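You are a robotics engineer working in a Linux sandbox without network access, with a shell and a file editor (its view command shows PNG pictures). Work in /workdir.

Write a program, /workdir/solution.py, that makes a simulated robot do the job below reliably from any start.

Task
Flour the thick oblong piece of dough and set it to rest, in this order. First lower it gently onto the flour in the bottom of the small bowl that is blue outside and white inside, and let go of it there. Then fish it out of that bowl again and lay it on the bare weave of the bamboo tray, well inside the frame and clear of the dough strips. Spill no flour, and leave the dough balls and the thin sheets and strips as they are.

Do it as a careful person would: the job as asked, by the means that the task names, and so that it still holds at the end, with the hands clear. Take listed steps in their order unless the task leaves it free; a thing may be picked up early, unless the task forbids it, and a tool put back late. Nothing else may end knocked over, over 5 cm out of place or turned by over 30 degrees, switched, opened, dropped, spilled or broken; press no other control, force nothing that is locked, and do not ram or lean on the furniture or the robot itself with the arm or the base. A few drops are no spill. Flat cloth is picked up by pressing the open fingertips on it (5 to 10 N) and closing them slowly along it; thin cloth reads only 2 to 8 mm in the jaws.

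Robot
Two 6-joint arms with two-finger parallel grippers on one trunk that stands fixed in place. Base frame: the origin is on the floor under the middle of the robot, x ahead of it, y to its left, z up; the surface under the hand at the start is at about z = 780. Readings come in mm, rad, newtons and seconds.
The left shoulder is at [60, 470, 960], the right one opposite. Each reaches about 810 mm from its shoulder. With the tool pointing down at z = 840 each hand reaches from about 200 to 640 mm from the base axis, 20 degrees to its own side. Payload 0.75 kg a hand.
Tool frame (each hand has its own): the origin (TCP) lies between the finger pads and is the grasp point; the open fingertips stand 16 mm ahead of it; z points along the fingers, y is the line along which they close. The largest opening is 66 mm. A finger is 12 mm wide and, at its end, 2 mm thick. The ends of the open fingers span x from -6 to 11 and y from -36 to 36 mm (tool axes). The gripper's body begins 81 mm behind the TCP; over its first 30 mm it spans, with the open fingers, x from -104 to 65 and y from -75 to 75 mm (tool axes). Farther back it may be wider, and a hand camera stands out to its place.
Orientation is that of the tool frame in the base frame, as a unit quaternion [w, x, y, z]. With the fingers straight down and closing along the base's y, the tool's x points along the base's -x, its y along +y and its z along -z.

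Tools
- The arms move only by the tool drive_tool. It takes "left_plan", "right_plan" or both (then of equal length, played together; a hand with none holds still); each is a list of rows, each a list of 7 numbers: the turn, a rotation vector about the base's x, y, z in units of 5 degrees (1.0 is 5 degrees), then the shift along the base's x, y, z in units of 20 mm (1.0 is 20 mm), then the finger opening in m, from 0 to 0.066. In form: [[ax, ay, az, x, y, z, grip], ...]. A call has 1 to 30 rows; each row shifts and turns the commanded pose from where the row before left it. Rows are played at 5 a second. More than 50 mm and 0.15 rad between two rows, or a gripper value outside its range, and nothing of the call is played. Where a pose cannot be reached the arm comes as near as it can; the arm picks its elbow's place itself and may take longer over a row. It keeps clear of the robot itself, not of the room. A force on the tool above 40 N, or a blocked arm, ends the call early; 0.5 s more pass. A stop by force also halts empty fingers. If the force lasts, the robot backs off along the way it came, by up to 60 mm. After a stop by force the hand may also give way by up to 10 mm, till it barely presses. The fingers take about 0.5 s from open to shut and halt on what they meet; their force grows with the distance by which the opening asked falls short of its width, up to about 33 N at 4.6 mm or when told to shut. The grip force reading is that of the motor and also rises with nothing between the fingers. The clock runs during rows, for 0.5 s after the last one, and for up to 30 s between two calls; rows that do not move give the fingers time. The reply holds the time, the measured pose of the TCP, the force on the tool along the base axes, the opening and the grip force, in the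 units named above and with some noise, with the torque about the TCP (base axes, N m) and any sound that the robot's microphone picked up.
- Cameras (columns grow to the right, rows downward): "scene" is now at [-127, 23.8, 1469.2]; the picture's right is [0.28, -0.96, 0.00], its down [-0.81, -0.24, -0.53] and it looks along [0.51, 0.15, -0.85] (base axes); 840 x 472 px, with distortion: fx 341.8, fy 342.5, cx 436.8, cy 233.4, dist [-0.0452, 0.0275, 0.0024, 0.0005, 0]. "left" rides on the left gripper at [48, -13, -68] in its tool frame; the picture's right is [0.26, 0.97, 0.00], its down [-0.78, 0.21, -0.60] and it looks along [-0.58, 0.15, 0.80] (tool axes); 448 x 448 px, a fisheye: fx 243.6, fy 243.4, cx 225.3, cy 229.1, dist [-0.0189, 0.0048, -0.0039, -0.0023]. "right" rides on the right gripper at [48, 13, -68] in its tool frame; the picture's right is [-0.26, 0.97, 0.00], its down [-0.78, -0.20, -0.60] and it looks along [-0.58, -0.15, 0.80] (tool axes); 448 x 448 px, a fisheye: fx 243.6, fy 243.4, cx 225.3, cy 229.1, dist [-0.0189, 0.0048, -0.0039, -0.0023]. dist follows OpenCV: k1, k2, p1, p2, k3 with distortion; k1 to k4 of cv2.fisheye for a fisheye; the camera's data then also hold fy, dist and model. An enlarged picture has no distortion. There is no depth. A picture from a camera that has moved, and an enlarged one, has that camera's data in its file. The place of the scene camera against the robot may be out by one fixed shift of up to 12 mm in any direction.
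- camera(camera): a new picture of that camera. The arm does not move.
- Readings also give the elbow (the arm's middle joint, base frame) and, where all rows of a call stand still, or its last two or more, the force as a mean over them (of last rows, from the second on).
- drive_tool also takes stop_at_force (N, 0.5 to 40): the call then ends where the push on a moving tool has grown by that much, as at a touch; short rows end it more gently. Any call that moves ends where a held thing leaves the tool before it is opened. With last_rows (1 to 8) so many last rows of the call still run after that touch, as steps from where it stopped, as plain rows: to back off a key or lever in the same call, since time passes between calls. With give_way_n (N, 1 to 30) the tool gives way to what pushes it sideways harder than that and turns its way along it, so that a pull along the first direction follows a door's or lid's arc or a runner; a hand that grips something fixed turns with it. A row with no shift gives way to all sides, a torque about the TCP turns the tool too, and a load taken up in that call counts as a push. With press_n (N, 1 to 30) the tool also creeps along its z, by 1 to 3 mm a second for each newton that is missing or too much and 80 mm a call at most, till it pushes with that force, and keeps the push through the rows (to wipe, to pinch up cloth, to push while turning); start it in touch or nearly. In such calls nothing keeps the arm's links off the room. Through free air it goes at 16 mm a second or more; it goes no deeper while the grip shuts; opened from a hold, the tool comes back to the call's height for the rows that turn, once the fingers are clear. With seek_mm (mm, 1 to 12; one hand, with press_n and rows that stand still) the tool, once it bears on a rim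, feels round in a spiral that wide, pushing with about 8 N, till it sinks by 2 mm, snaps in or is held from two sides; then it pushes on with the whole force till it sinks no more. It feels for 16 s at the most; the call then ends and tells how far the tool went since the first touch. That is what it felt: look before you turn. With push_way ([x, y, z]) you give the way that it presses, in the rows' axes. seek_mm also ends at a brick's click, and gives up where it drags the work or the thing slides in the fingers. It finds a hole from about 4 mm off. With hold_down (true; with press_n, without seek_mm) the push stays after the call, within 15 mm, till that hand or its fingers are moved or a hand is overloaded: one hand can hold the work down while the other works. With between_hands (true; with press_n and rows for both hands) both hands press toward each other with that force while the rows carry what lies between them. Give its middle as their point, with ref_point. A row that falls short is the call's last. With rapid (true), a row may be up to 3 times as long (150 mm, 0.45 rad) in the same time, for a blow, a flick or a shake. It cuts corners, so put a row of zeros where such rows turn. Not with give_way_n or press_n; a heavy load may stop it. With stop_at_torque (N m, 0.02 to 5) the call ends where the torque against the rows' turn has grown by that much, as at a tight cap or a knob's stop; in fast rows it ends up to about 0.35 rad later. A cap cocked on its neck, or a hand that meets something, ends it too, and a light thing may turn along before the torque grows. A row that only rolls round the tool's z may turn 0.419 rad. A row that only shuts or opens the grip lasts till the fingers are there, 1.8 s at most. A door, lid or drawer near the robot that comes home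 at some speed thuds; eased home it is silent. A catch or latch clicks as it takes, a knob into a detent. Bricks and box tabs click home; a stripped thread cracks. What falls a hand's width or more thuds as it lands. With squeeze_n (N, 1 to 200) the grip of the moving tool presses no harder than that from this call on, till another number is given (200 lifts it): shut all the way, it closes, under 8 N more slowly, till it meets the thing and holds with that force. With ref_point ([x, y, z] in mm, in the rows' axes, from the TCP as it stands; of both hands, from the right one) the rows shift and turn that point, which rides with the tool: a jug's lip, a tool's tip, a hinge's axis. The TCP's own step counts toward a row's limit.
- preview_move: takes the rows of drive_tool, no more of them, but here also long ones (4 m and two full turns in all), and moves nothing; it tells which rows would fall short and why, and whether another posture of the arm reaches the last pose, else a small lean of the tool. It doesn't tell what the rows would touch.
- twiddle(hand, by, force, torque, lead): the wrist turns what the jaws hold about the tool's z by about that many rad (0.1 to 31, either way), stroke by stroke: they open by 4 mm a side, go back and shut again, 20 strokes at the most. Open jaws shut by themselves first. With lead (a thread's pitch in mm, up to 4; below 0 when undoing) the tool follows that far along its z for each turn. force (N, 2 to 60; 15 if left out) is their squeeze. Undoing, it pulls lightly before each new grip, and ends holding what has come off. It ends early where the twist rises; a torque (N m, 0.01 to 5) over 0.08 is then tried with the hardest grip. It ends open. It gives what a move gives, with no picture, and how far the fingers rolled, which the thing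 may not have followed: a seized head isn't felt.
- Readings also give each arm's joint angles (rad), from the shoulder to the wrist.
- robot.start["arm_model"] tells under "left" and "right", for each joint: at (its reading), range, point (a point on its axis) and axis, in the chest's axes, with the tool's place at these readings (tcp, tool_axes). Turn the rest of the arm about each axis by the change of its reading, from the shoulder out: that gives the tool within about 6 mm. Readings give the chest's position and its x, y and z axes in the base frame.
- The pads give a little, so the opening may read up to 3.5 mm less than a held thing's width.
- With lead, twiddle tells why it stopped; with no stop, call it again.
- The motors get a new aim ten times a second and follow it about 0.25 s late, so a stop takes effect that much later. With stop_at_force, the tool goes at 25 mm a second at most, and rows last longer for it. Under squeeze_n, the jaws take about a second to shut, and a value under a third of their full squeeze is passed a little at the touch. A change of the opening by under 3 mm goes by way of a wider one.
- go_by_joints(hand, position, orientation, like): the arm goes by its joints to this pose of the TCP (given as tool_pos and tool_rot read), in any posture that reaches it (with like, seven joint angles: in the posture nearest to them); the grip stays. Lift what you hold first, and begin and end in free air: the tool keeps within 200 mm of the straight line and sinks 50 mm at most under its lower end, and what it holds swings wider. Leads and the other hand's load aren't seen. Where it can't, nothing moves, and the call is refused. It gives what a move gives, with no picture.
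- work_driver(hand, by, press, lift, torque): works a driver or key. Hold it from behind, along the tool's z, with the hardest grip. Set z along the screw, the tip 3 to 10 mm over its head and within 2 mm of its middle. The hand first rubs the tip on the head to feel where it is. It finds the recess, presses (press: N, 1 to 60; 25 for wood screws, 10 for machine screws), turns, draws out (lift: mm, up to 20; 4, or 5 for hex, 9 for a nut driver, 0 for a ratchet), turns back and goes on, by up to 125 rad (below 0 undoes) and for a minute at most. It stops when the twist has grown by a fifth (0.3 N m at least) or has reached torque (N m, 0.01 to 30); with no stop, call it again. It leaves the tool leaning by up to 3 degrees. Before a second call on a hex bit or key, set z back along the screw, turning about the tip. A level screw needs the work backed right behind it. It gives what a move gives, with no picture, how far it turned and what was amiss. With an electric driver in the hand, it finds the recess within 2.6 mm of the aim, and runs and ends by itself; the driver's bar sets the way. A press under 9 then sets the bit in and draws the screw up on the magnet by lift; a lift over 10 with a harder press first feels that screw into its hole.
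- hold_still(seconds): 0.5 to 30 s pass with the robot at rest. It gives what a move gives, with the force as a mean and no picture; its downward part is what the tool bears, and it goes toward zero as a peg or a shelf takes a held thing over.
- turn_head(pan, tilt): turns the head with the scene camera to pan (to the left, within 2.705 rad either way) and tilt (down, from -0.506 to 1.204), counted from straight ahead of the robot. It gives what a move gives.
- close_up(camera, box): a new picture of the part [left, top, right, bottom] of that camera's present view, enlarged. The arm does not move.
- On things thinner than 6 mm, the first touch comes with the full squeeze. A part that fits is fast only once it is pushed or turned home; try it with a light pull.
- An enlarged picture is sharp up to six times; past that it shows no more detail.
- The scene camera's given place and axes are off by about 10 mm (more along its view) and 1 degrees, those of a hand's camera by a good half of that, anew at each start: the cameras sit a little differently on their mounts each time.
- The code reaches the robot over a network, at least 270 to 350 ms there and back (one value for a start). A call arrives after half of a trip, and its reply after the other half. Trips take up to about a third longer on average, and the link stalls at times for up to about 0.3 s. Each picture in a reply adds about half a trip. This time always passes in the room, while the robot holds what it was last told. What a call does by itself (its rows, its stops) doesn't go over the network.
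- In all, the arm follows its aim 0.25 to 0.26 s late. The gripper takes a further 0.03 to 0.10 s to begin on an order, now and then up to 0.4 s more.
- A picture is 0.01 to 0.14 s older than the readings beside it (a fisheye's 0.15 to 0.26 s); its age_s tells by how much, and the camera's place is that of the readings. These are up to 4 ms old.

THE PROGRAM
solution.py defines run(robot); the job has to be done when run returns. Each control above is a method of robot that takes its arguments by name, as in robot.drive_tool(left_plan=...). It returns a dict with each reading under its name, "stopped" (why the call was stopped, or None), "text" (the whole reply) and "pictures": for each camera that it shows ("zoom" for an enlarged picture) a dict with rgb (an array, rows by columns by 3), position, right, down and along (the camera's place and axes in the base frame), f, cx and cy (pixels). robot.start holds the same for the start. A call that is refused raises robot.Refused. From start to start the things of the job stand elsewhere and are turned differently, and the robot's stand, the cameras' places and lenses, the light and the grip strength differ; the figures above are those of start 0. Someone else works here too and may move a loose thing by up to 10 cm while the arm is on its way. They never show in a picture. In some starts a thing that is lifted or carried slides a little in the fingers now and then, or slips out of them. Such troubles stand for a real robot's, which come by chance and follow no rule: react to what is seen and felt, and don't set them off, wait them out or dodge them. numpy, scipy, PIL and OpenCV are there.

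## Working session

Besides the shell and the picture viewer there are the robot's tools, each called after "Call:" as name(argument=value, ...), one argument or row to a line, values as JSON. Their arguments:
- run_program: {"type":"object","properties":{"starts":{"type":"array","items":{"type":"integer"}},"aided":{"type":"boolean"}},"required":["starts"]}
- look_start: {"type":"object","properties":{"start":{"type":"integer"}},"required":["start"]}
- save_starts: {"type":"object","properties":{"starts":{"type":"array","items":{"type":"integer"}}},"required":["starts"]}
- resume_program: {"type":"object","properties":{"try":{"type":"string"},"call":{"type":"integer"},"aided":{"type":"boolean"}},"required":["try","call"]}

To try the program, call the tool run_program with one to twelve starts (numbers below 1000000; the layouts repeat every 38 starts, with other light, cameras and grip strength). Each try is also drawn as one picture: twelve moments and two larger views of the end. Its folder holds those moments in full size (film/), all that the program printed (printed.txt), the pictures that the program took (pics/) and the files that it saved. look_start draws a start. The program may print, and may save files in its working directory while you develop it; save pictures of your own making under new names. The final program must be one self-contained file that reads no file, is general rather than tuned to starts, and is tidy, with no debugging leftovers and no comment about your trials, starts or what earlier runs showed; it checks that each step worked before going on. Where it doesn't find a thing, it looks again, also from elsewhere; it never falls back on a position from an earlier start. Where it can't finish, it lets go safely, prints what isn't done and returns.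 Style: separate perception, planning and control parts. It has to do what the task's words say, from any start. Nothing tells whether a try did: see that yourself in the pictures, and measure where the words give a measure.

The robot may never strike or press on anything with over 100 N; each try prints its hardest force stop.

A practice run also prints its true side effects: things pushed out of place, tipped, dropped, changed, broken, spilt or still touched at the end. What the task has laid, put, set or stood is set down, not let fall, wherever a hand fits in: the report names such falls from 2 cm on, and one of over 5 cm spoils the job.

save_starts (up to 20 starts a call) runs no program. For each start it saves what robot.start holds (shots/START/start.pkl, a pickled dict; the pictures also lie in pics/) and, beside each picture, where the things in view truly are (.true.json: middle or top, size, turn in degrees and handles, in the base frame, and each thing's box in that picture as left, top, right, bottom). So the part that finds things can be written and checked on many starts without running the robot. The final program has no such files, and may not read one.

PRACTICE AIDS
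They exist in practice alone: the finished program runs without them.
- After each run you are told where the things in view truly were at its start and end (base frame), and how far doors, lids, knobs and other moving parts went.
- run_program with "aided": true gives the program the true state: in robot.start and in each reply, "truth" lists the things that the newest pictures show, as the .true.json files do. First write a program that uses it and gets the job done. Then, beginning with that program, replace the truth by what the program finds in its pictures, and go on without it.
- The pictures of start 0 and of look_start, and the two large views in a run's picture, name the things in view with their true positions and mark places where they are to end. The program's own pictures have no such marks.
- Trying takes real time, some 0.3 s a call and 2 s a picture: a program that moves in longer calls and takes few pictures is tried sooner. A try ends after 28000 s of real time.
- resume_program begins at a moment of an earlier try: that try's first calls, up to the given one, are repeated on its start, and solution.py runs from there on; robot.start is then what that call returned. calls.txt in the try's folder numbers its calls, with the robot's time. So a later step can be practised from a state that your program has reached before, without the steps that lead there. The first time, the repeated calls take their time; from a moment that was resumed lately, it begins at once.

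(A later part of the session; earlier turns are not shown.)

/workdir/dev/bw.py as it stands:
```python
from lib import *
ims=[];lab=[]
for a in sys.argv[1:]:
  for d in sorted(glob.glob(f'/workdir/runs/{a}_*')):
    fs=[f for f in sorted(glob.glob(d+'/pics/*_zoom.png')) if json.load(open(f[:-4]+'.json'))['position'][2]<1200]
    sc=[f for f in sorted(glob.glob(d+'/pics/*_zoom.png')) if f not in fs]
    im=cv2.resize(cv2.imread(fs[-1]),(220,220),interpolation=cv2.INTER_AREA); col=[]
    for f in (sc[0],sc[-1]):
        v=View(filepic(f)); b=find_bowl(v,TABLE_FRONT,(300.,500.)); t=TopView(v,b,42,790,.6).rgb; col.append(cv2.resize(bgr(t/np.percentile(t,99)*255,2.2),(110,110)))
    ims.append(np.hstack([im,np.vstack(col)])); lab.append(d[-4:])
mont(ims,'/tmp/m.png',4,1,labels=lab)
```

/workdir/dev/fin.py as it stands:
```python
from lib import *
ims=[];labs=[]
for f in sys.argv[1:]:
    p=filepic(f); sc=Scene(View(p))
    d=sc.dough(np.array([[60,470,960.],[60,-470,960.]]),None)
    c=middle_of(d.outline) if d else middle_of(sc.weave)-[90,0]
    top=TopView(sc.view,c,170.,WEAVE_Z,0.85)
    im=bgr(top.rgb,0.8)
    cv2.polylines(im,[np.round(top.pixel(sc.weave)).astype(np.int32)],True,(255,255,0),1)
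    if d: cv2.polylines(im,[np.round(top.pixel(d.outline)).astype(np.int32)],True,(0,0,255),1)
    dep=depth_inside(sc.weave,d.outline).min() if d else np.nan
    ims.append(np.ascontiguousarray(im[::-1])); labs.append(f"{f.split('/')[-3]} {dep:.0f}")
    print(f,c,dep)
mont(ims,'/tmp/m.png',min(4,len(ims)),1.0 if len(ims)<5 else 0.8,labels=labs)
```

Call:
run_program(
  starts=[1176,1177,1178,1179,1180,1181,1182,1183,1184,1185,1186,1188],
)

```text
start 1176: the program ran to its end; ended at 199 s after 113 calls; force stops 0; side effects: none; picture: runs/177_start1176/film.png
truly, at the start (base frame, mm): flattened dough piece middle [427.0, -165.0, 784.0]; cereal bowl middle [339.0, 76.0, 814.0], turned -164.0 degrees; bamboo tray middle [645.0, 496.0, 796.0], turned 88.0 degrees; floury dough bowl middle [608.0, 108.0, 827.0], turned -90.0 degrees; dough lump middle [616.0, 124.0, 827.0]; rested dough strip middle [513.0, 527.0, 791.0], its own corners [[591.0, 509.0, 790.0], [592.0, 536.0, 791.0], [434.0, 544.0, 791.0], [433.0, 517.0, 791.0]], 100% lying open; purple spatula middle [522.0, -246.0, 784.0], turned -151.0 degrees; rested dough strip middle [525.0, 564.0, 791.0], its own corners [[613.0, 547.0, 790.0], [613.0, 578.0, 791.0], [437.0, 581.0, 791.0], [436.0, 550.0, 791.0]], 100% lying open; rested dough strip middle [511.0, 603.0, 791.0], its own corners [[585.0, 587.0, 790.0], [586.0, 613.0, 790.0], [437.0, 618.0, 790.0], [437.0, 593.0, 790.0]], 100% lying open; rested dough strip middle [523.0, 641.0, 791.0], its own corners [[605.0, 620.0, 791.0], [607.0, 649.0, 791.0], [441.0, 660.0, 790.0], [440.0, 632.0, 791.0]], 100% lying open
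truly, at the end (base frame, mm): flattened dough piece middle [672.0, 420.0, 796.0]; cereal bowl middle [339.0, 76.0, 814.0], turned -164.0 degrees; bamboo tray middle [645.0, 496.0, 796.0], turned 88.0 degrees; pasta machine crank middle [503.0, -445.0, 871.0], turned to -0.0 degrees (shut 0.0, open 360.0); right wide noodle roller middle [562.0, -567.0, 887.0], turned to 0.0 degrees (shut 0.0, open 360.0); left fine noodle roller middle [561.0, -585.0, 887.0], turned to 0.0 degrees (shut 0.0, open 360.0); left wide noodle roller middle [563.0, -550.0, 887.0], turned to 0.0 degrees (shut 0.0, open 360.0); right fine noodle roller middle [560.0, -602.0, 887.0], turned to 0.0 degrees (shut 0.0, open 360.0); plain roller middle [566.0, -498.0, 880.0], turned to -0.0 degrees (shut 0.0, open 360.0); rested dough strip middle [513.0, 527.0, 791.0], its own corners [[591.0, 509.0, 790.0], [592.0, 536.0, 791.0], [434.0, 544.0, 791.0], [433.0, 517.0, 791.0]], 100% lying open; rested dough strip middle [511.0, 603.0, 791.0], its own corners [[585.0, 587.0, 790.0], [586.0, 613.0, 790.0], [437.0, 618.0, 790.0], [437.0, 593.0, 790.0]], 100% lying open; rested dough strip middle [525.0, 564.0, 791.0], its own corners [[613.0, 547.0, 790.0], [613.0, 578.0, 791.0], [437.0, 581.0, 791.0], [436.0, 550.0, 791.0]], 100% lying open; rested dough strip middle [523.0, 641.0, 791.0], its own corners [[605.0, 620.0, 791.0], [607.0, 649.0, 791.0], [441.0, 660.0, 790.0], [440.0, 632.0, 791.0]], 100% lying open; thickness dial middle [668.0, -486.0, 880.0], turned to 45.0 degrees (shut 0.0, open 270.0)
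truly, parts that move: pasta machine crank turns from 0 (shut) to 360 (open) degrees: -0 at the start, -0 to -0 on the way, -0 at the end; right wide noodle roller turns from 0 (shut) to 360 (open) degrees: 0 at the start, 0 to 0 on the way, 0 at the end; right fine noodle roller turns from 0 (shut) to 360 (open) degrees: 0 at the start, 0 to 0 on the way, 0 at the end; plain roller turns from 0 (shut) to 360 (open) degrees: -0 at the start, -0 to -0 on the way, -0 at the end; thickness dial turns from 0 (shut) to 270 (open) degrees: 45 at the start, 45 to 45 on the way, 45 at the end; left fine noodle roller turns from 0 (shut) to 360 (open) degrees: 0 at the start, 0 to 0 on the way, 0 at the end; left wide noodle roller turns from 0 (shut) to 360 (open) degrees: 0 at the start, 0 to 0 on the way, 0 at the end
Done: the floured dough rests on the tray's bare weave.

start 1177: the program ran to its end; ended at 268 s after 147 calls; force stops 0; side effects: none; picture: runs/177_start1177/film.png
truly, at the start (base frame, mm): flattened dough piece middle [477.0, -215.0, 784.0]; cereal bowl middle [394.0, 103.0, 814.0], turned -168.0 degrees; bamboo tray middle [780.0, 423.0, 796.0], turned -90.0 degrees; floury dough bowl middle [658.0, 58.0, 827.0], turned -90.0 degrees; purple spatula middle [572.0, -296.0, 784.0], turned -151.0 degrees; dough lump middle [666.0, 74.0, 827.0]
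truly, at the end (base frame, mm): flattened dough piece middle [676.0, 442.0, 796.0]; cereal bowl middle [394.0, 103.0, 814.0], turned -168.0 degrees; bamboo tray middle [780.0, 422.0, 796.0], turned -90.0 degrees; pasta machine crank middle [553.0, -495.0, 871.0], turned to -0.0 degrees (shut 0.0, open 360.0); left wide noodle roller middle [613.0, -599.0, 887.0], turned to 0.0 degrees (shut 0.0, open 360.0); right wide noodle roller middle [612.0, -616.0, 887.0], turned to 0.0 degrees (shut 0.0, open 360.0); plain roller middle [616.0, -548.0, 880.0], turned to -0.0 degrees (shut 0.0, open 360.0); left fine noodle roller middle [611.0, -635.0, 887.0], turned to 0.0 degrees (shut 0.0, open 360.0); right fine noodle roller middle [610.0, -652.0, 887.0], turned to 0.0 degrees (shut 0.0, open 360.0)
truly, parts that move: pasta machine crank turns from 0 (shut) to 360 (open) degrees: -0 at the start, -0 to -0 on the way, -0 at the end; right wide noodle roller turns from 0 (shut) to 360 (open) degrees: 0 at the start, 0 to 0 on the way, 0 at the end; plain roller turns from 0 (shut) to 360 (open) degrees: -0 at the start, -0 to -0 on the way, -0 at the end; right fine noodle roller turns from 0 (shut) to 360 (open) degrees: 0 at the start, 0 to 0 on the way, 0 at the end; left wide noodle roller turns from 0 (shut) to 360 (open) degrees: 0 at the start, 0 to 0 on the way, 0 at the end; left fine noodle roller turns from 0 (shut) to 360 (open) degrees: 0 at the start, 0 to 0 on the way, 0 at the end; thickness dial turns from 0 (shut) to 270 (open) degrees: 45 at the start, 45 to 45 on the way, 45 at the end
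Done: the floured dough rests on the tray's bare weave.

start 1178: the program ran to its end; ended at 261 s after 152 calls; force stops 0; side effects: something was spilt; picture: runs/177_start1178/film.png
truly, at the start (base frame, mm): flattened dough piece middle [427.0, -165.0, 784.0]; cereal bowl middle [283.0, 183.0, 814.0], turned -112.0 degrees; bamboo tray middle [730.0, 472.0, 796.0], turned -90.0 degrees; floury dough bowl middle [608.0, 108.0, 827.0], turned -90.0 degrees; dough lump middle [616.0, 124.0, 827.0]; purple spatula middle [522.0, -246.0, 784.0], turned -151.0 degrees
truly, at the end (base frame, mm): flattened dough piece middle [662.0, 491.0, 799.0]; cereal bowl middle [283.0, 183.0, 814.0], turned -112.0 degrees; bamboo tray middle [730.0, 472.0, 796.0], turned -90.0 degrees; pasta machine crank middle [503.0, -445.0, 871.0], turned to -0.0 degrees (shut 0.0, open 360.0); left fine noodle roller middle [561.0, -585.0, 887.0], turned to 0.0 degrees (shut 0.0, open 360.0); right wide noodle roller middle [562.0, -567.0, 887.0], turned to 0.0 degrees (shut 0.0, open 360.0); right fine noodle roller middle [560.0, -602.0, 887.0], turned to 0.0 degrees (shut 0.0, open 360.0); left wide noodle roller middle [563.0, -550.0, 887.0], turned to 0.0 degrees (shut 0.0, open 360.0); plain roller middle [566.0, -498.0, 880.0], turned to -0.0 degrees (shut 0.0, open 360.0); thickness dial middle [668.0, -486.0, 880.0], turned to 45.0 degrees (shut 0.0, open 270.0)
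truly, parts that move: pasta machine crank turns from 0 (shut) to 360 (open) degrees: -0 at the start, -0 to -0 on the way, -0 at the end; right wide noodle roller turns from 0 (shut) to 360 (open) degrees: 0 at the start, 0 to 0 on the way, 0 at the end; right fine noodle roller turns from 0 (shut) to 360 (open) degrees: 0 at the start, 0 to 0 on the way, 0 at the end; plain roller turns from 0 (shut) to 360 (open) degrees: -0 at the start, -0 to -0 on the way, -0 at the end; thickness dial turns from 0 (shut) to 270 (open) degrees: 45 at the start, 45 to 45 on the way, 45 at the end; left fine noodle roller turns from 0 (shut) to 360 (open) degrees: 0 at the start, 0 to 0 on the way, 0 at the end; left wide noodle roller turns from 0 (shut) to 360 (open) degrees: 0 at the start, 0 to 0 on the way, 0 at the end
Done: the floured dough rests on the tray's bare weave.

start 1179: the program ran to its end; ended at 209 s after 110 calls; force stops 0; side effects: none; picture: runs/177_start1179/film.png
truly, at the start (base frame, mm): flattened dough piece middle [427.0, -215.0, 784.0]; cereal bowl middle [280.0, 116.0, 814.0], turned -58.0 degrees; bamboo tray middle [742.0, 454.0, 796.0], turned 89.0 degrees; floury dough bowl middle [608.0, 58.0, 827.0], turned -90.0 degrees; dough lump middle [616.0, 74.0, 827.0]
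truly, at the end (base frame, mm): flattened dough piece middle [627.0, 354.0, 796.0]; cereal bowl middle [280.0, 116.0, 814.0], turned -58.0 degrees; bamboo tray middle [742.0, 454.0, 796.0], turned 89.0 degrees; pasta machine crank middle [503.0, -495.0, 871.0], turned to -0.0 degrees (shut 0.0, open 360.0); left wide noodle roller middle [563.0, -600.0, 887.0], turned to 0.0 degrees (shut 0.0, open 360.0); right wide noodle roller middle [562.0, -617.0, 887.0], turned to 0.0 degrees (shut 0.0, open 360.0); plain roller middle [566.0, -548.0, 880.0], turned to -0.0 degrees (shut 0.0, open 360.0); left fine noodle roller middle [561.0, -635.0, 887.0], turned to 0.0 degrees (shut 0.0, open 360.0); right fine noodle roller middle [560.0, -652.0, 887.0], turned to 0.0 degrees (shut 0.0, open 360.0); thickness dial middle [668.0, -536.0, 880.0], turned to 45.0 degrees (shut 0.0, open 270.0); rested dough strip middle [606.0, 559.0, 791.0], its own corners [[681.0, 544.0, 790.0], [681.0, 570.0, 790.0], [532.0, 573.0, 790.0], [532.0, 547.0, 790.0]], 100% lying open; rested dough strip middle [609.0, 483.0, 791.0], its own corners [[688.0, 466.0, 790.0], [688.0, 493.0, 791.0], [531.0, 499.0, 791.0], [530.0, 472.0, 791.0]], 100% lying open; rested dough strip middle [618.0, 597.0, 791.0], its own corners [[700.0, 577.0, 791.0], [701.0, 606.0, 791.0], [536.0, 615.0, 790.0], [535.0, 586.0, 791.0]], 100% lying open; rested dough strip middle [621.0, 520.0, 791.0], its own corners [[709.0, 504.0, 790.0], [709.0, 535.0, 791.0], [532.0, 536.0, 791.0], [533.0, 505.0, 791.0]], 100% lying open
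truly, parts that move: pasta machine crank turns from 0 (shut) to 360 (open) degrees: -0 at the start, -0 to -0 on the way, -0 at the end; right wide noodle roller turns from 0 (shut) to 360 (open) degrees: 0 at the start, 0 to 0 on the way, 0 at the end; right fine noodle roller turns from 0 (shut) to 360 (open) degrees: 0 at the start, 0 to 0 on the way, 0 at the end; thickness dial turns from 0 (shut) to 270 (open) degrees: 45 at the start, 45 to 45 on the way, 45 at the end; left wide noodle roller turns from 0 (shut) to 360 (open) degrees: 0 at the start, 0 to 0 on the way, 0 at the end; plain roller turns from 0 (shut) to 360 (open) degrees: -0 at the start, -0 to -0 on the way, -0 at the end; left fine noodle roller turns from 0 (shut) to 360 (open) degrees: 0 at the start, 0 to 0 on the way, 0 at the end
Done: the floured dough rests on the tray's bare weave.

start 1180: the program ran to its end; ended at 208 s after 110 calls; force stops 0; side effects: none; picture: runs/177_start1180/film.png
truly, at the start (base frame, mm): flattened dough piece middle [427.0, -265.0, 784.0]; cereal bowl middle [328.0, -4.0, 814.0], turned -60.0 degrees; bamboo tray middle [730.0, 372.0, 796.0], turned -90.0 degrees; floury dough bowl middle [608.0, 8.0, 827.0], turned -90.0 degrees; dough lump middle [616.0, 24.0, 827.0]
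truly, at the end (base frame, mm): flattened dough piece middle [671.0, 427.0, 796.0]; cereal bowl middle [328.0, -4.0, 814.0], turned -60.0 degrees; bamboo tray middle [730.0, 372.0, 796.0], turned -90.0 degrees; pasta machine crank middle [503.0, -545.0, 871.0], turned to -0.0 degrees (shut 0.0, open 360.0); plain roller middle [566.0, -598.0, 880.0], turned to -0.0 degrees (shut 0.0, open 360.0); left wide noodle roller middle [563.0, -650.0, 887.0], turned to 0.0 degrees (shut 0.0, open 360.0); right wide noodle roller middle [562.0, -667.0, 887.0], turned to 0.0 degrees (shut 0.0, open 360.0); left fine noodle roller middle [561.0, -685.0, 887.0], turned to 0.0 degrees (shut 0.0, open 360.0); right fine noodle roller middle [560.0, -702.0, 887.0], turned to 0.0 degrees (shut 0.0, open 360.0); thickness dial middle [668.0, -586.0, 880.0], turned to 45.0 degrees (shut 0.0, open 270.0); purple spatula middle [522.0, -346.0, 784.0], turned -151.0 degrees
truly, parts that move: pasta machine crank turns from 0 (shut) to 360 (open) degrees: -0 at the start, -0 to -0 on the way, -0 at the end; plain roller turns from 0 (shut) to 360 (open) degrees: -0 at the start, -0 to -0 on the way, -0 at the end; right wide noodle roller turns from 0 (shut) to 360 (open) degrees: 0 at the start, 0 to 0 on the way, 0 at the end; left fine noodle roller turns from 0 (shut) to 360 (open) degrees: 0 at the start, 0 to 0 on the way, 0 at the end; right fine noodle roller turns from 0 (shut) to 360 (open) degrees: 0 at the start, 0 to 0 on the way, 0 at the end; thickness dial turns from 0 (shut) to 270 (open) degrees: 45 at the start, 45 to 45 on the way, 45 at the end; left wide noodle roller turns from 0 (shut) to 360 (open) degrees: 0 at the start, 0 to 0 on the way, 0 at the end
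Done: the floured dough rests on the tray's bare weave.

start 1181: the program ran to its end; ended at 271 s after 148 calls; force stops 0; side effects: none; picture: runs/177_start1181/film.png
truly, at the start (base frame, mm): flattened dough piece middle [427.0, -215.0, 784.0]; cereal bowl middle [303.0, 143.0, 814.0], turned -30.0 degrees; bamboo tray middle [680.0, 440.0, 796.0], turned -95.0 degrees; floury dough bowl middle [608.0, 58.0, 827.0], turned -90.0 degrees; dough lump middle [616.0, 74.0, 827.0]; purple spatula middle [522.0, -296.0, 784.0], turned -151.0 degrees
truly, at the end (base frame, mm): flattened dough piece middle [622.0, 486.0, 797.0]; cereal bowl middle [303.0, 143.0, 814.0], turned -30.0 degrees; bamboo tray middle [680.0, 440.0, 796.0], turned -95.0 degrees; pasta machine crank middle [503.0, -495.0, 871.0], turned to -0.0 degrees (shut 0.0, open 360.0); left wide noodle roller middle [563.0, -599.0, 887.0], turned to 0.0 degrees (shut 0.0, open 360.0); right wide noodle roller middle [562.0, -616.0, 887.0], turned to 0.0 degrees (shut 0.0, open 360.0); plain roller middle [566.0, -548.0, 880.0], turned to -0.0 degrees (shut 0.0, open 360.0); left fine noodle roller middle [561.0, -635.0, 887.0], turned to 0.0 degrees (shut 0.0, open 360.0); right fine noodle roller middle [560.0, -652.0, 887.0], turned to 0.0 degrees (shut 0.0, open 360.0); thickness dial middle [668.0, -536.0, 880.0], turned to 45.0 degrees (shut 0.0, open 270.0)
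truly, parts that move: pasta machine crank turns from 0 (shut) to 360 (open) degrees: -0 at the start, -0 to -0 on the way, -0 at the end; right wide noodle roller turns from 0 (shut) to 360 (open) degrees: 0 at the start, 0 to 0 on the way, 0 at the end; plain roller turns from 0 (shut) to 360 (open) degrees: -0 at the start, -0 to -0 on the way, -0 at the end; right fine noodle roller turns from 0 (shut) to 360 (open) degrees: 0 at the start, 0 to 0 on the way, 0 at the end; thickness dial turns from 0 (shut) to 270 (open) degrees: 45 at the start, 45 to 45 on the way, 45 at the end; left wide noodle roller turns from 0 (shut) to 360 (open) degrees: 0 at the start, 0 to 0 on the way, 0 at the end; left fine noodle roller turns from 0 (shut) to 360 (open) degrees: 0 at the start, 0 to 0 on the way, 0 at the end
Done: the floured dough rests on the tray's bare weave.

start 1182: the program ran to its end; ended at 210 s after 114 calls; force stops 0; side effects: none; picture: runs/177_start1182/film.png
truly, at the start (base frame, mm): flattened dough piece middle [427.0, -215.0, 784.0]; cereal bowl middle [373.0, 93.0, 814.0], turned 154.0 degrees; bamboo tray middle [730.0, 422.0, 796.0], turned -90.0 degrees; floury dough bowl middle [608.0, 58.0, 827.0], turned -90.0 degrees; dough lump middle [616.0, 74.0, 827.0]; purple spatula middle [522.0, -296.0, 784.0], turned -151.0 degrees
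truly, at the end (base frame, mm): flattened dough piece middle [661.0, 452.0, 796.0]; cereal bowl middle [373.0, 93.0, 814.0], turned 154.0 degrees; bamboo tray middle [730.0, 422.0, 796.0], turned -90.0 degrees; pasta machine crank middle [503.0, -495.0, 871.0], turned to -0.0 degrees (shut 0.0, open 360.0); left wide noodle roller middle [563.0, -600.0, 887.0], turned to 0.0 degrees (shut 0.0, open 360.0); right wide noodle roller middle [562.0, -617.0, 887.0], turned to 0.0 degrees (shut 0.0, open 360.0); left fine noodle roller middle [561.0, -635.0, 887.0], turned to 0.0 degrees (shut 0.0, open 360.0); plain roller middle [566.0, -548.0, 880.0], turned to -0.0 degrees (shut 0.0, open 360.0); right fine noodle roller middle [560.0, -652.0, 887.0], turned to 0.0 degrees (shut 0.0, open 360.0); thickness dial middle [668.0, -536.0, 880.0], turned to 45.0 degrees (shut 0.0, open 270.0)
truly, parts that move: pasta machine crank turns from 0 (shut) to 360 (open) degrees: -0 at the start, -0 to -0 on the way, -0 at the end; right wide noodle roller turns from 0 (shut) to 360 (open) degrees: 0 at the start, 0 to 0 on the way, 0 at the end; left fine noodle roller turns from 0 (shut) to 360 (open) degrees: 0 at the start, 0 to 0 on the way, 0 at the end; plain roller turns from 0 (shut) to 360 (open) degrees: -0 at the start, -0 to -0 on the way, -0 at the end; thickness dial turns from 0 (shut) to 270 (open) degrees: 45 at the start, 45 to 45 on the way, 45 at the end; left wide noodle roller turns from 0 (shut) to 360 (open) degrees: 0 at the start, 0 to 0 on the way, 0 at the end; right fine noodle roller turns from 0 (shut) to 360 (open) degrees: 0 at the start, 0 to 0 on the way, 0 at the end
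Done: the floured dough rests on the tray's bare weave.

start 1183: the program ran to its end; ended at 216 s after 122 calls; force stops 0; side effects: none; picture: runs/177_start1183/film.png
truly, at the start (base frame, mm): flattened dough piece middle [477.0, -215.0, 784.0]; cereal bowl middle [325.0, -41.0, 814.0], turned -148.0 degrees; bamboo tray middle [775.0, 445.0, 796.0], turned 93.0 degrees; purple spatula middle [572.0, -296.0, 784.0], turned -151.0 degrees; floury dough bowl middle [658.0, 58.0, 827.0], turned -90.0 degrees; dough lump middle [666.0, 74.0, 827.0]
truly, at the end (base frame, mm): flattened dough piece middle [667.0, 338.0, 795.0]; cereal bowl middle [325.0, -41.0, 814.0], turned -148.0 degrees; bamboo tray middle [775.0, 445.0, 796.0], turned 93.0 degrees; pasta machine crank middle [553.0, -495.0, 871.0], turned to -0.0 degrees (shut 0.0, open 360.0); left wide noodle roller middle [613.0, -599.0, 887.0], turned to 0.0 degrees (shut 0.0, open 360.0); right wide noodle roller middle [612.0, -616.0, 887.0], turned to 0.0 degrees (shut 0.0, open 360.0); plain roller middle [616.0, -548.0, 880.0], turned to -0.0 degrees (shut 0.0, open 360.0); left fine noodle roller middle [611.0, -635.0, 887.0], turned to 0.0 degrees (shut 0.0, open 360.0); right fine noodle roller middle [610.0, -652.0, 887.0], turned to 0.0 degrees (shut 0.0, open 360.0); rested dough strip middle [632.0, 540.0, 791.0], its own corners [[707.0, 530.0, 791.0], [705.0, 556.0, 790.0], [557.0, 549.0, 790.0], [559.0, 523.0, 790.0]], 100% lying open; rested dough strip middle [641.0, 578.0, 791.0], its own corners [[724.0, 565.0, 791.0], [723.0, 594.0, 791.0], [557.0, 591.0, 790.0], [558.0, 562.0, 791.0]], 100% lying open
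truly, parts that move: pasta machine crank turns from 0 (shut) to 360 (open) degrees: -0 at the start, -0 to -0 on the way, -0 at the end; left wide noodle roller turns from 0 (shut) to 360 (open) degrees: 0 at the start, 0 to 0 on the way, 0 at the end; right wide noodle roller turns from 0 (shut) to 360 (open) degrees: 0 at the start, 0 to 0 on the way, 0 at the end; plain roller turns from 0 (shut) to 360 (open) degrees: -0 at the start, -0 to -0 on the way, -0 at the end; left fine noodle roller turns from 0 (shut) to 360 (open) degrees: 0 at the start, 0 to 0 on the way, 0 at the end; right fine noodle roller turns from 0 (shut) to 360 (open) degrees: 0 at the start, 0 to 0 on the way, 0 at the end; thickness dial turns from 0 (shut) to 270 (open) degrees: 45 at the start, 45 to 45 on the way, 45 at the end
Done: the floured dough rests on the tray's bare weave.

start 1184: the program ran to its end; ended at 256 s after 142 calls; force stops 0; side effects: none; picture: runs/177_start1184/film.png
truly, at the start (base frame, mm): flattened dough piece middle [427.0, -215.0, 784.0]; cereal bowl middle [328.0, 155.0, 814.0], turned 115.0 degrees; bamboo tray middle [730.0, 422.0, 796.0], turned -90.0 degrees; floury dough bowl middle [608.0, 58.0, 827.0], turned -90.0 degrees; dough lump middle [616.0, 74.0, 827.0]; purple spatula middle [522.0, -296.0, 784.0], turned -151.0 degrees
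truly, at the end (base frame, mm): flattened dough piece middle [658.0, 447.0, 796.0]; cereal bowl middle [328.0, 155.0, 814.0], turned 115.0 degrees; bamboo tray middle [730.0, 422.0, 796.0], turned -90.0 degrees; pasta machine crank middle [503.0, -495.0, 871.0], turned to -0.0 degrees (shut 0.0, open 360.0); left wide noodle roller middle [563.0, -600.0, 887.0], turned to 0.0 degrees (shut 0.0, open 360.0); right wide noodle roller middle [562.0, -617.0, 887.0], turned to 0.0 degrees (shut 0.0, open 360.0); plain roller middle [566.0, -548.0, 880.0], turned to -0.0 degrees (shut 0.0, open 360.0); left fine noodle roller middle [561.0, -635.0, 887.0], turned to 0.0 degrees (shut 0.0, open 360.0); right fine noodle roller middle [560.0, -652.0, 887.0], turned to 0.0 degrees (shut 0.0, open 360.0); thickness dial middle [668.0, -536.0, 880.0], turned to 45.0 degrees (shut 0.0, open 270.0)
truly, parts that move: pasta machine crank turns from 0 (shut) to 360 (open) degrees: -0 at the start, -0 to -0 on the way, -0 at the end; right fine noodle roller turns from 0 (shut) to 360 (open) degrees: 0 at the start, 0 to 0 on the way, 0 at the end; thickness dial turns from 0 (shut) to 270 (open) degrees: 45 at the start, 45 to 45 on the way, 45 at the end; left wide noodle roller turns from 0 (shut) to 360 (open) degrees: 0 at the start, 0 to 0 on the way, 0 at the end; right wide noodle roller turns from 0 (shut) to 360 (open) degrees: 0 at the start, 0 to 0 on the way, 0 at the end; plain roller turns from 0 (shut) to 360 (open) degrees: -0 at the start, -0 to -0 on the way, -0 at the end; left fine noodle roller turns from 0 (shut) to 360 (open) degrees: 0 at the start, 0 to 0 on the way, 0 at the end
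Done: the floured dough rests on the tray's bare weave.

start 1185: the program ran to its end; ended at 206 s after 118 calls; force stops 0; side effects: none; picture: runs/177_start1185/film.png
truly, at the start (base frame, mm): flattened dough piece middle [427.0, -165.0, 784.0]; cereal bowl middle [304.0, 57.0, 814.0], turned -105.0 degrees; bamboo tray middle [730.0, 472.0, 796.0], turned -90.0 degrees; floury dough bowl middle [608.0, 108.0, 827.0], turned -90.0 degrees; purple spatula middle [522.0, -246.0, 784.0], turned -151.0 degrees; dough lump middle [616.0, 124.0, 827.0]; dough sheet middle [676.0, -235.0, 782.0]
truly, at the end (base frame, mm): flattened dough piece middle [673.0, 510.0, 797.0]; cereal bowl middle [304.0, 57.0, 814.0], turned -105.0 degrees; bamboo tray middle [730.0, 472.0, 796.0], turned -90.0 degrees; pasta machine crank middle [503.0, -445.0, 871.0], turned to -0.0 degrees (shut 0.0, open 360.0); right wide noodle roller middle [562.0, -567.0, 887.0], turned to 0.0 degrees (shut 0.0, open 360.0); left fine noodle roller middle [561.0, -585.0, 887.0], turned to 0.0 degrees (shut 0.0, open 360.0); left wide noodle roller middle [563.0, -550.0, 887.0], turned to 0.0 degrees (shut 0.0, open 360.0); right fine noodle roller middle [560.0, -602.0, 887.0], turned to 0.0 degrees (shut 0.0, open 360.0); plain roller middle [566.0, -498.0, 880.0], turned to -0.0 degrees (shut 0.0, open 360.0); thickness dial middle [668.0, -486.0, 880.0], turned to 45.0 degrees (shut 0.0, open 270.0)
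truly, parts that move: pasta machine crank turns from 0 (shut) to 360 (open) degrees: -0 at the start, -0 to -0 on the way, -0 at the end; right wide noodle roller turns from 0 (shut) to 360 (open) degrees: 0 at the start, 0 to 0 on the way, 0 at the end; left fine noodle roller turns from 0 (shut) to 360 (open) degrees: 0 at the start, 0 to 0 on the way, 0 at the end; right fine noodle roller turns from 0 (shut) to 360 (open) degrees: 0 at the start, 0 to 0 on the way, 0 at the end; plain roller turns from 0 (shut) to 360 (open) degrees: -0 at the start, -0 to -0 on the way, -0 at the end; thickness dial turns from 0 (shut) to 270 (open) degrees: 45 at the start, 45 to 45 on the way, 45 at the end; left wide noodle roller turns from 0 (shut) to 360 (open) degrees: 0 at the start, 0 to 0 on the way, 0 at the end
Done: the floured dough rests on the tray's bare weave.

start 1186: the program ran to its end; ended at 266 s after 151 calls; force stops 0; side effects: none; picture: runs/177_start1186/film.png
truly, at the start (base frame, mm): flattened dough piece middle [477.0, -215.0, 784.0]; cereal bowl middle [326.0, 125.0, 814.0], turned -133.0 degrees; bamboo tray middle [780.0, 422.0, 796.0], turned -90.0 degrees
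truly, at the end (base frame, mm): flattened dough piece middle [683.0, 455.0, 797.0]; cereal bowl middle [326.0, 125.0, 814.0], turned -133.0 degrees; bamboo tray middle [780.0, 422.0, 796.0], turned -90.0 degrees; pasta machine crank middle [553.0, -495.0, 871.0], turned to -0.0 degrees (shut 0.0, open 360.0); left wide noodle roller middle [613.0, -600.0, 887.0], turned to 0.0 degrees (shut 0.0, open 360.0); right wide noodle roller middle [612.0, -617.0, 887.0], turned to 0.0 degrees (shut 0.0, open 360.0); left fine noodle roller middle [611.0, -635.0, 887.0], turned to 0.0 degrees (shut 0.0, open 360.0); plain roller middle [616.0, -548.0, 880.0], turned to -0.0 degrees (shut 0.0, open 360.0); right fine noodle roller middle [610.0, -652.0, 887.0], turned to 0.0 degrees (shut 0.0, open 360.0)
truly, parts that move: pasta machine crank turns from 0 (shut) to 360 (open) degrees: -0 at the start, -0 to -0 on the way, -0 at the end; right wide noodle roller turns from 0 (shut) to 360 (open) degrees: 0 at the start, 0 to 0 on the way, 0 at the end; plain roller turns from 0 (shut) to 360 (open) degrees: -0 at the start, -0 to -0 on the way, -0 at the end; right fine noodle roller turns from 0 (shut) to 360 (open) degrees: 0 at the start, 0 to 0 on the way, 0 at the end; thickness dial turns from 0 (shut) to 270 (open) degrees: 45 at the start, 45 to 45 on the way, 45 at the end; left wide noodle roller turns from 0 (shut) to 360 (open) degrees: 0 at the start, 0 to 0 on the way, 0 at the end; left fine noodle roller turns from 0 (shut) to 360 (open) degrees: 0 at the start, 0 to 0 on the way, 0 at the end
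Done: the floured dough rests on the tray's bare weave.

start 1188: the program ran to its end; ended at 214 s after 126 calls; force stops 0; side effects: none; picture: runs/177_start1188/film.png
truly, at the start (base frame, mm): flattened dough piece middle [427.0, -215.0, 784.0]; cereal bowl middle [350.0, -80.0, 814.0], turned -52.0 degrees; bamboo tray middle [730.0, 423.0, 796.0], turned -90.0 degrees; purple spatula middle [522.0, -296.0, 784.0], turned -151.0 degrees; floury dough bowl middle [608.0, 58.0, 827.0], turned -90.0 degrees; dough lump middle [616.0, 74.0, 827.0]; pasta machine crank middle [503.0, -495.0, 871.0], turned to -0.0 degrees (shut 0.0, open 360.0)
truly, at the end (base frame, mm): flattened dough piece middle [662.0, 471.0, 797.0]; cereal bowl middle [350.0, -80.0, 814.0], turned -52.0 degrees; bamboo tray middle [730.0, 423.0, 796.0], turned -90.0 degrees; pasta machine crank middle [503.0, -495.0, 871.0], turned to -0.0 degrees (shut 0.0, open 360.0); left wide noodle roller middle [563.0, -599.0, 887.0], turned to 0.0 degrees (shut 0.0, open 360.0); right wide noodle roller middle [562.0, -616.0, 887.0], turned to 0.0 degrees (shut 0.0, open 360.0); left fine noodle roller middle [561.0, -635.0, 887.0], turned to 0.0 degrees (shut 0.0, open 360.0); plain roller middle [566.0, -548.0, 880.0], turned to -0.0 degrees (shut 0.0, open 360.0); right fine noodle roller middle [560.0, -652.0, 887.0], turned to 0.0 degrees (shut 0.0, open 360.0); thickness dial middle [668.0, -536.0, 880.0], turned to 45.0 degrees (shut 0.0, open 270.0)
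truly, parts that move: pasta machine crank turns from 0 (shut) to 360 (open) degrees: -0 at the start, -0 to -0 on the way, -0 at the end; right wide noodle roller turns from 0 (shut) to 360 (open) degrees: 0 at the start, 0 to 0 on the way, 0 at the end; left fine noodle roller turns from 0 (shut) to 360 (open) degrees: 0 at the start, 0 to 0 on the way, 0 at the end; plain roller turns from 0 (shut) to 360 (open) degrees: -0 at the start, -0 to -0 on the way, -0 at the end; left wide noodle roller turns from 0 (shut) to 360 (open) degrees: 0 at the start, 0 to 0 on the way, 0 at the end; right fine noodle roller turns from 0 (shut) to 360 (open) degrees: 0 at the start, 0 to 0 on the way, 0 at the end; thickness dial turns from 0 (shut) to 270 (open) degrees: 45 at the start, 45 to 45 on the way, 45 at the end
Done: the floured dough rests on the tray's bare weave.
```

```bash
cd /workdir/dev; python fin.py $(for d in ../runs/176_* ../runs/177_*; do ls $d/pics/*_zoom.png | tail -1; done) | awk '{printf "%s %d; ", substr($1,18,4), $NF}'; python bw.py 176; cp /tmp/m.png /tmp/m1.png; python bw.py 177; python -c "
import cv2,numpy as np
cv2.imwrite('/tmp/m.png',np.vstack([cv2.imread('/tmp/m1.png'),cv2.imread('/tmp/m.png')]))"; ls ../runs/177_start1178/pics | grep png | tr '\n' ' '
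```

```text
1164 78; 1165 70; 1166 86; 1167 78; 1168 52; 1169 72; 1170 46; 1171 81; 1172 82; 1173 79; 1174 50; 1175 77; 1176 49; 1177 50; 1178 63; 1179 22; 1180 80; 1181 66; 1182 76; 1183 28; 1184 77; 1185 71; 1186 60; 1188 82; 000_left.png 000_right.png 000_scene.png 005_scene.png 006_zoom.png 009_right.png 011_right.png 014_right.png 016_right.png 022_zoom.png 025_right.png 027_right.png 029_right.png 032_right.png 034_right.png 070_zoom.png 072_left.png 075_left.png 077_left.png 080_left.png 085_zoom.png 088_left.png 090_left.png 092_left.png 094_left.png 112_left.png 114_left.png 116_left.png 131_zoom.png 134_left.png 136_left.png 137_zoom.png 139_left.png 140_zoom.png 168_zoom.png 182_zoom.png 
```

View /tmp/m.png

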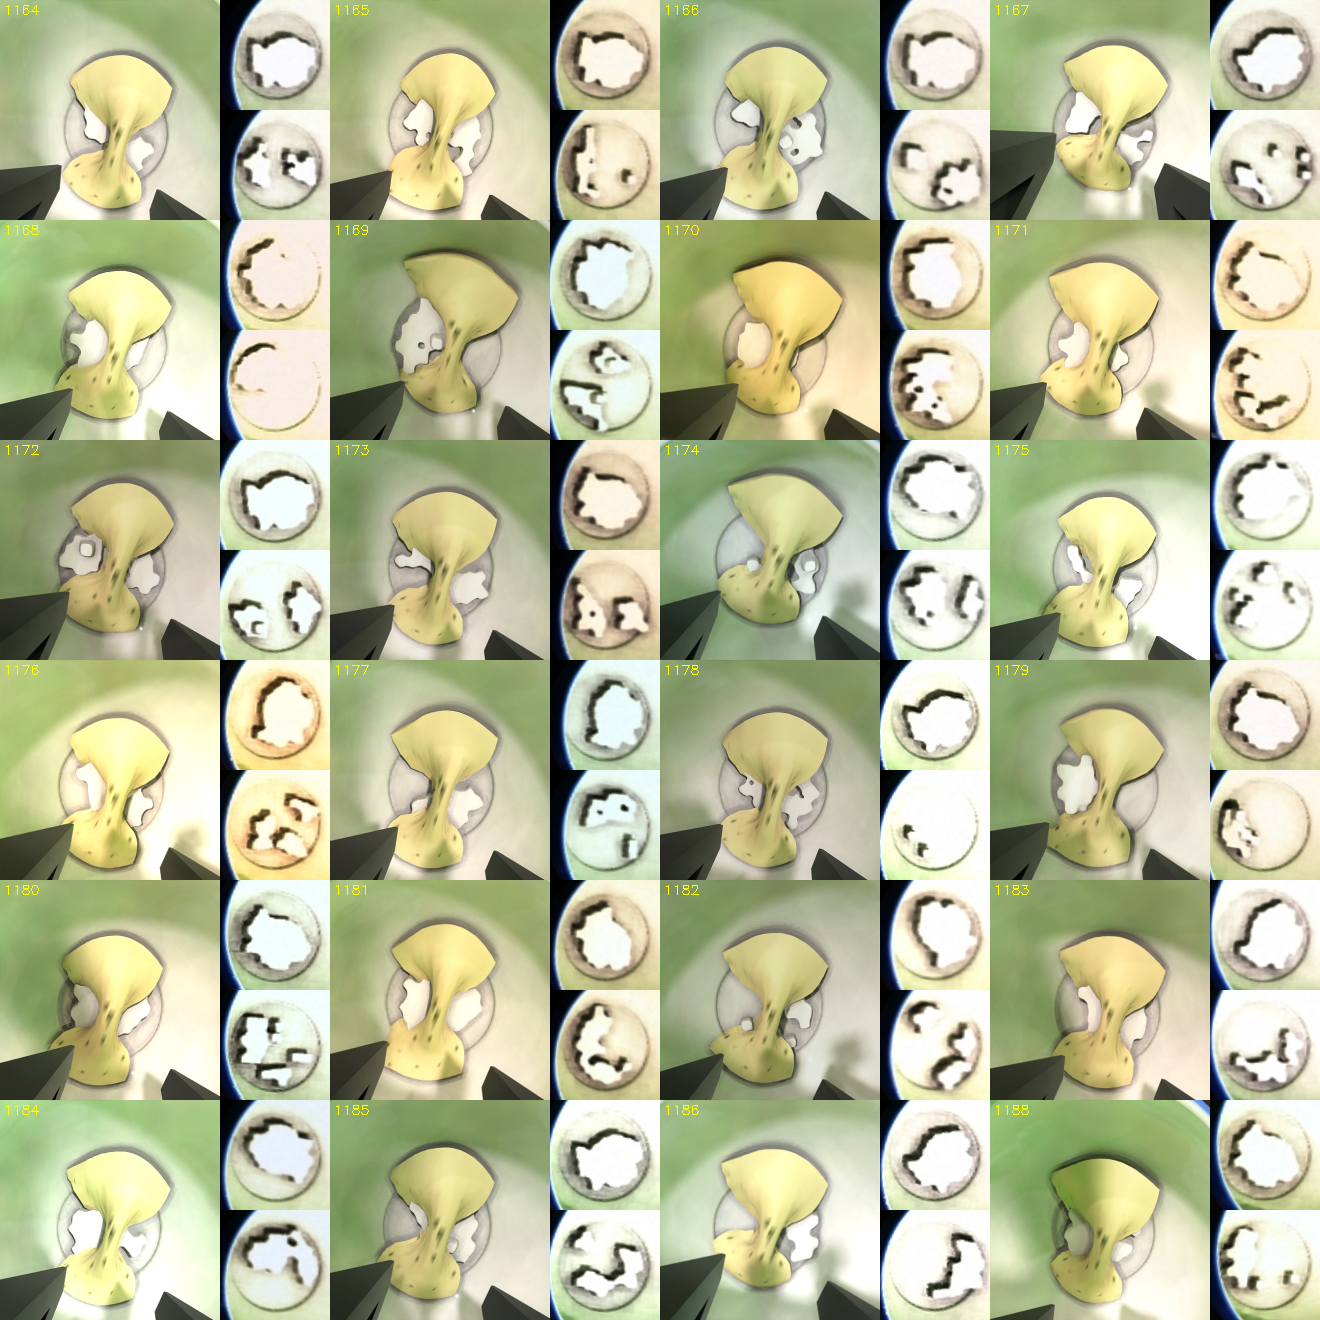

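```bash
cd /workdir; sed -n 112,140p runs/177_start1178/calls.txt | cut -c1-220; ls runs/177_start1178; cat dev/peek.py dev/rpl.py dev/cx.py | head -120; cat dev/wrap.py
```

```text
112 198.6 s close_up
113 200.4 s drive_tool
114 200.8 s camera
115 201.3 s close_up
116 203.1 s drive_tool
117 204.9 s drive_tool
118 206.2 s drive_tool
119 207.4 s drive_tool
120 208.6 s drive_tool
121 209.9 s drive_tool
122 210.9 s drive_tool
123 212.0 s drive_tool
124 214.0 s drive_tool
125 215.5 s drive_tool
126 216.8 s drive_tool
127 218.5 s drive_tool
128 219.9 s hold_still
129 221.4 s drive_tool
130 222.4 s drive_tool
131 224.4 s drive_tool
132 225.7 s hold_still
133 226.7 s drive_tool
134 228.1 s drive_tool
135 229.4 s hold_still
136 232.2 s drive_tool
137 233.7 s drive_tool
138 236.4 s drive_tool
139 239.8 s drive_tool
140 240.2 s close_up
calls.txt
film
film.png
pics
printed.txt
solution.py
import numpy as np
def run(robot):
    r=robot.start
    if 'left_tool_pos' not in r: r=robot.hold_still(seconds=0.5)
    h=min(('left','right'),key=lambda s:r[s+'_tool_pos'][2])
    p=robot.camera(camera=h)
    print(h,r[h+'_tool_pos'],r[h+'_finger_gap'],r[h+'_finger_force'],r.get('stopped'),[np.round(np.array(t['centre'])-r[h+'_tool_pos']).tolist() for t in p.get('truth',[]) if t['name'].startswith('flatt')],[l for l in r['text'].split('\n') if 'sound' in l or 'hear' in l])
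"""rpl.py run from to side : replay the calls from..to with a hand picture after each (jaw ramps split in 3)"""
import sys,pickle
L=pickle.load(open(f'/workdir/runs/{sys.argv[1]}/log.pkl','rb')); h=sys.argv[4]
C=[]
for n,k,r in L[int(sys.argv[2]):int(sys.argv[3])+1]:
    if n=='drive_tool' and len(k[h+'_plan'])>10 and k[h+'_plan'][0][6]!=k[h+'_plan'][-1][6]:
        P=k[h+'_plan']
        for a,b in ((0,4),(4,9),(9,99)): C.append((n,{**k,h+'_plan':P[a:b]}))
    elif n in('drive_tool','hold_still'): C.append((n,k))
open('/workdir/solution.py','w').write(f'''
C={C!r}
def run(robot):
    h={h!r}
    robot.camera(camera=h)
    for n,k in C:
        r=getattr(robot,n)(**k); robot.camera(camera=h)
        print(r[h+'_tool_pos'],r[h+'_force'],r[h+'_finger_gap'],r[h+'_finger_force'],r['stopped'])
'''.replace('np.float64',''))
import sys
d=float(sys.argv[1]); h=sys.argv[2] if len(sys.argv)>2 else 'right'
open('/workdir/solution.py','w').write(f'''import numpy as np
def run(robot):
    h="{h}"
    def show(n,r): print(n,r[h+'_tool_pos'],r[h+'_force'],r.get(h+'_mean force'),r[h+'_finger_gap'],r[h+'_finger_force'],(r.get('stopped') or '')[:70])
    def go(n,rows,**k):
        r=robot.drive_tool(**{{h+'_plan':rows}},**k); show(n,r); return r
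    show('start',robot.start)
    if {d}: go('back',[[0,0,0,0,0,{d}/20,.066]])
    r=go('close',[[0]*6+[g/1000] for g in np.linspace(66,14,15)[1:]],squeeze_n=200)
    go('hold',[[0]*6+[.007]],squeeze_n=2)
    go('lift',[[0,0,0,0,0,7/20,.007]]*7)
    p=robot.camera(camera=h)
    print([t['centre'] for t in p.get('truth',[]) if t['name'].startswith('flatt')])
''')

# ---------------- dev wrapper ----------------
from copy import copy
import pickle, traceback, time as _time
np.set_printoptions(precision=1,suppress=True,linewidth=200)
_log=[]; _seen={}
_call=Link.call
def _c(self,name,**k):
    r=_call(self,name,**k); _log.append((name,k,r))
    if r.get('stopped'): print('   STOP',r['stopped'][:90])
    if 'ound' in r.get('text','') or 'thud' in r.get('text',''): print('   SOUND',[l for l in r['text'].split('\n') if 'ound' in l or 'thud' in l])
    if r.get('pictures'): print(f'[{len(_log)-1}] pic',list(r['pictures']))
    for t in r.get('truth') or []:
        if t['name'] in('flattened dough piece','cereal bowl','bamboo tray') and (t['name'] not in _seen or np.linalg.norm(np.array(t['centre'])-_seen[t['name']])>1.5):
            _seen[t['name']]=np.array(t['centre']); print('      TRUE',t['name'],t['centre'],t.get('top_z',''))
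    return r
Link.call=_c
_move=Arm.move
def _m(self,tips,axes,step=30.):
    q0=self._joints(); l0=self.lead.copy(); goal=list(self._path(tips,axes,step))[-1]
    try: _move(self,tips,axes,step)
    finally:
        q1=self._joints(); _log[-1][2]['dbg']=dict(side=self.side,q0=q0,l0=l0,q1=q1,l1=self.lead.copy(),qg=self.kinematics.inverse(*goal,q1))
        p,R=self.pose; h,t=split_axes(R)
        print(f'[{len(_log)-1}] t{self.link.readings["t"]:.0f}',self.side[0],p,'err',p-tips,'rot',np.degrees(rotation_vector(R@axes.T)),f'hd {np.degrees(h):.0f} lean {np.degrees(np.linalg.norm(t)):.0f}','F',self._reading('force').round(),'gap',self._reading('finger_gap'),self._reading('finger_force'))
Arm.move=_m
def _wrapf(name,fmt):
    f=globals()[name]
    def g(*a,**k):
        r=f(*a,**k); print('   ',name,fmt(r,a)); return r
    globals()[name]=g
_wrapf('plan_grasp',lambda r,a:f'{r.place} yaw {np.degrees(r.yaw):.0f} w {r.width:.1f} mid {middle_of(a[0][0])} area {cv2.contourArea(a[0][0].astype(np.float32)):.0f}')
_wrapf('fit_hand_error',lambda r,a:f'{np.degrees(r[0].tilt)} {r[0].lift[2]:.1f} bowl {r[1]} misfit {r[2]:.2f} mount {a[0].error}')
_wrapf('see_bowl',lambda r,a:r)
def _wrapm(name):
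    f=getattr(Arm,name)
    def g(self,*a,**k):
        f(self,*a,**k); print(f'[{len(_log)-1}] t{self.link.readings["t"]:.0f}',name,np.array(a,float),self.tips,'F',self._reading('force').round(),'gap',self._reading('finger_gap'),self._reading('finger_force'))
    setattr(Arm,name,g)
_wrapf('find_spot',lambda r,a:None if r is None else r-a[2]);_wrapm('pinch');_wrapm('_relax');_wrapm('sink');_wrapm('grip');_wrapm('let_go')
for _n in('tray_site','relay_site','detour','lies_as_before','site_at'): _wrapf(_n,lambda r,a:r)
_wrapf('yaw_for',lambda r,a:round(np.degrees(r)))
_fd=find_dough; _tops=[]
def find_dough(top,*a):
    r=_fd(top,*a); t=copy(top); t.rgb=np.clip(t.rgb+.5,0,255).astype(np.uint8); d=dict(t.__dict__); d.pop('xy'); _tops.append((len(_log)-1,d,a,r and r[0])); return r
_fb=find_dough_in_bowl
def find_dough_in_bowl(view,bowl):
    r=_fb(view,bowl); t=TopView(view,bowl,74.,802.,1.); t.rgb=np.clip(t.rgb+.5,0,255).astype(np.uint8); d=dict(t.__dict__); d.pop('xy'); _tops.append((len(_log)-1,d,'bowl',r and r[0])); return r
_view=Arm.view
def _v(self,shot,*a):
    shot.picture['dbg']=dict(mount=self.camera.error,err=np.r_[np.degrees(self.error.tilt),self.error.lift[2]],gap=shot.gap,loaded=shot.loaded); return _view(self,shot,*a)
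Arm.view=_v
_run=run
def run(robot):
    _log.append(('start',{},robot.start))
    try: _run(robot)
    except Exception: print(traceback.format_exc())
    finally:
        pickle.dump(_log,open('log.pkl','wb')); pickle.dump(_tops,open('tops.pkl','wb')); print('\n'*3000)
```

```bash
cd /workdir; ls runs/177_start1179/pics runs/177_start1183/pics | grep png | tr '\n' ' '; cd dev; python fin.py $(for d in ../runs/177_start1178 ../runs/177_start1179 ../runs/177_start1183; do ls $d/pics/*_zoom.png | tail -1; done)
```

```text
000_left.png 000_right.png 000_scene.png 005_scene.png 006_zoom.png 009_right.png 011_right.png 014_right.png 016_right.png 022_zoom.png 025_right.png 027_right.png 030_right.png 032_right.png 034_right.png 055_right.png 057_right.png 059_right.png 075_zoom.png 077_left.png 080_left.png 082_left.png 085_left.png 090_zoom.png 093_left.png 095_left.png 096_zoom.png 098_left.png 100_zoom.png 122_zoom.png 136_zoom.png 000_left.png 000_right.png 000_scene.png 005_scene.png 006_zoom.png 009_right.png 011_right.png 014_right.png 016_right.png 021_zoom.png 024_right.png 027_right.png 029_right.png 032_right.png 034_right.png 038_right.png 041_right.png 061_right.png 063_right.png 065_right.png 081_zoom.png 083_left.png 086_left.png 089_left.png 091_left.png 096_zoom.png 099_left.png 101_left.png 102_zoom.png 105_left.png 106_zoom.png 135_zoom.png 150_zoom.png ../runs/177_start1178/pics/182_zoom.png [628.81 469.45] 63.245553203367585
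../runs/177_start1179/pics/136_zoom.png [623.81 346.12] 22.0
../runs/177_start1183/pics/150_zoom.png [687.46 332.56] 28.0
```

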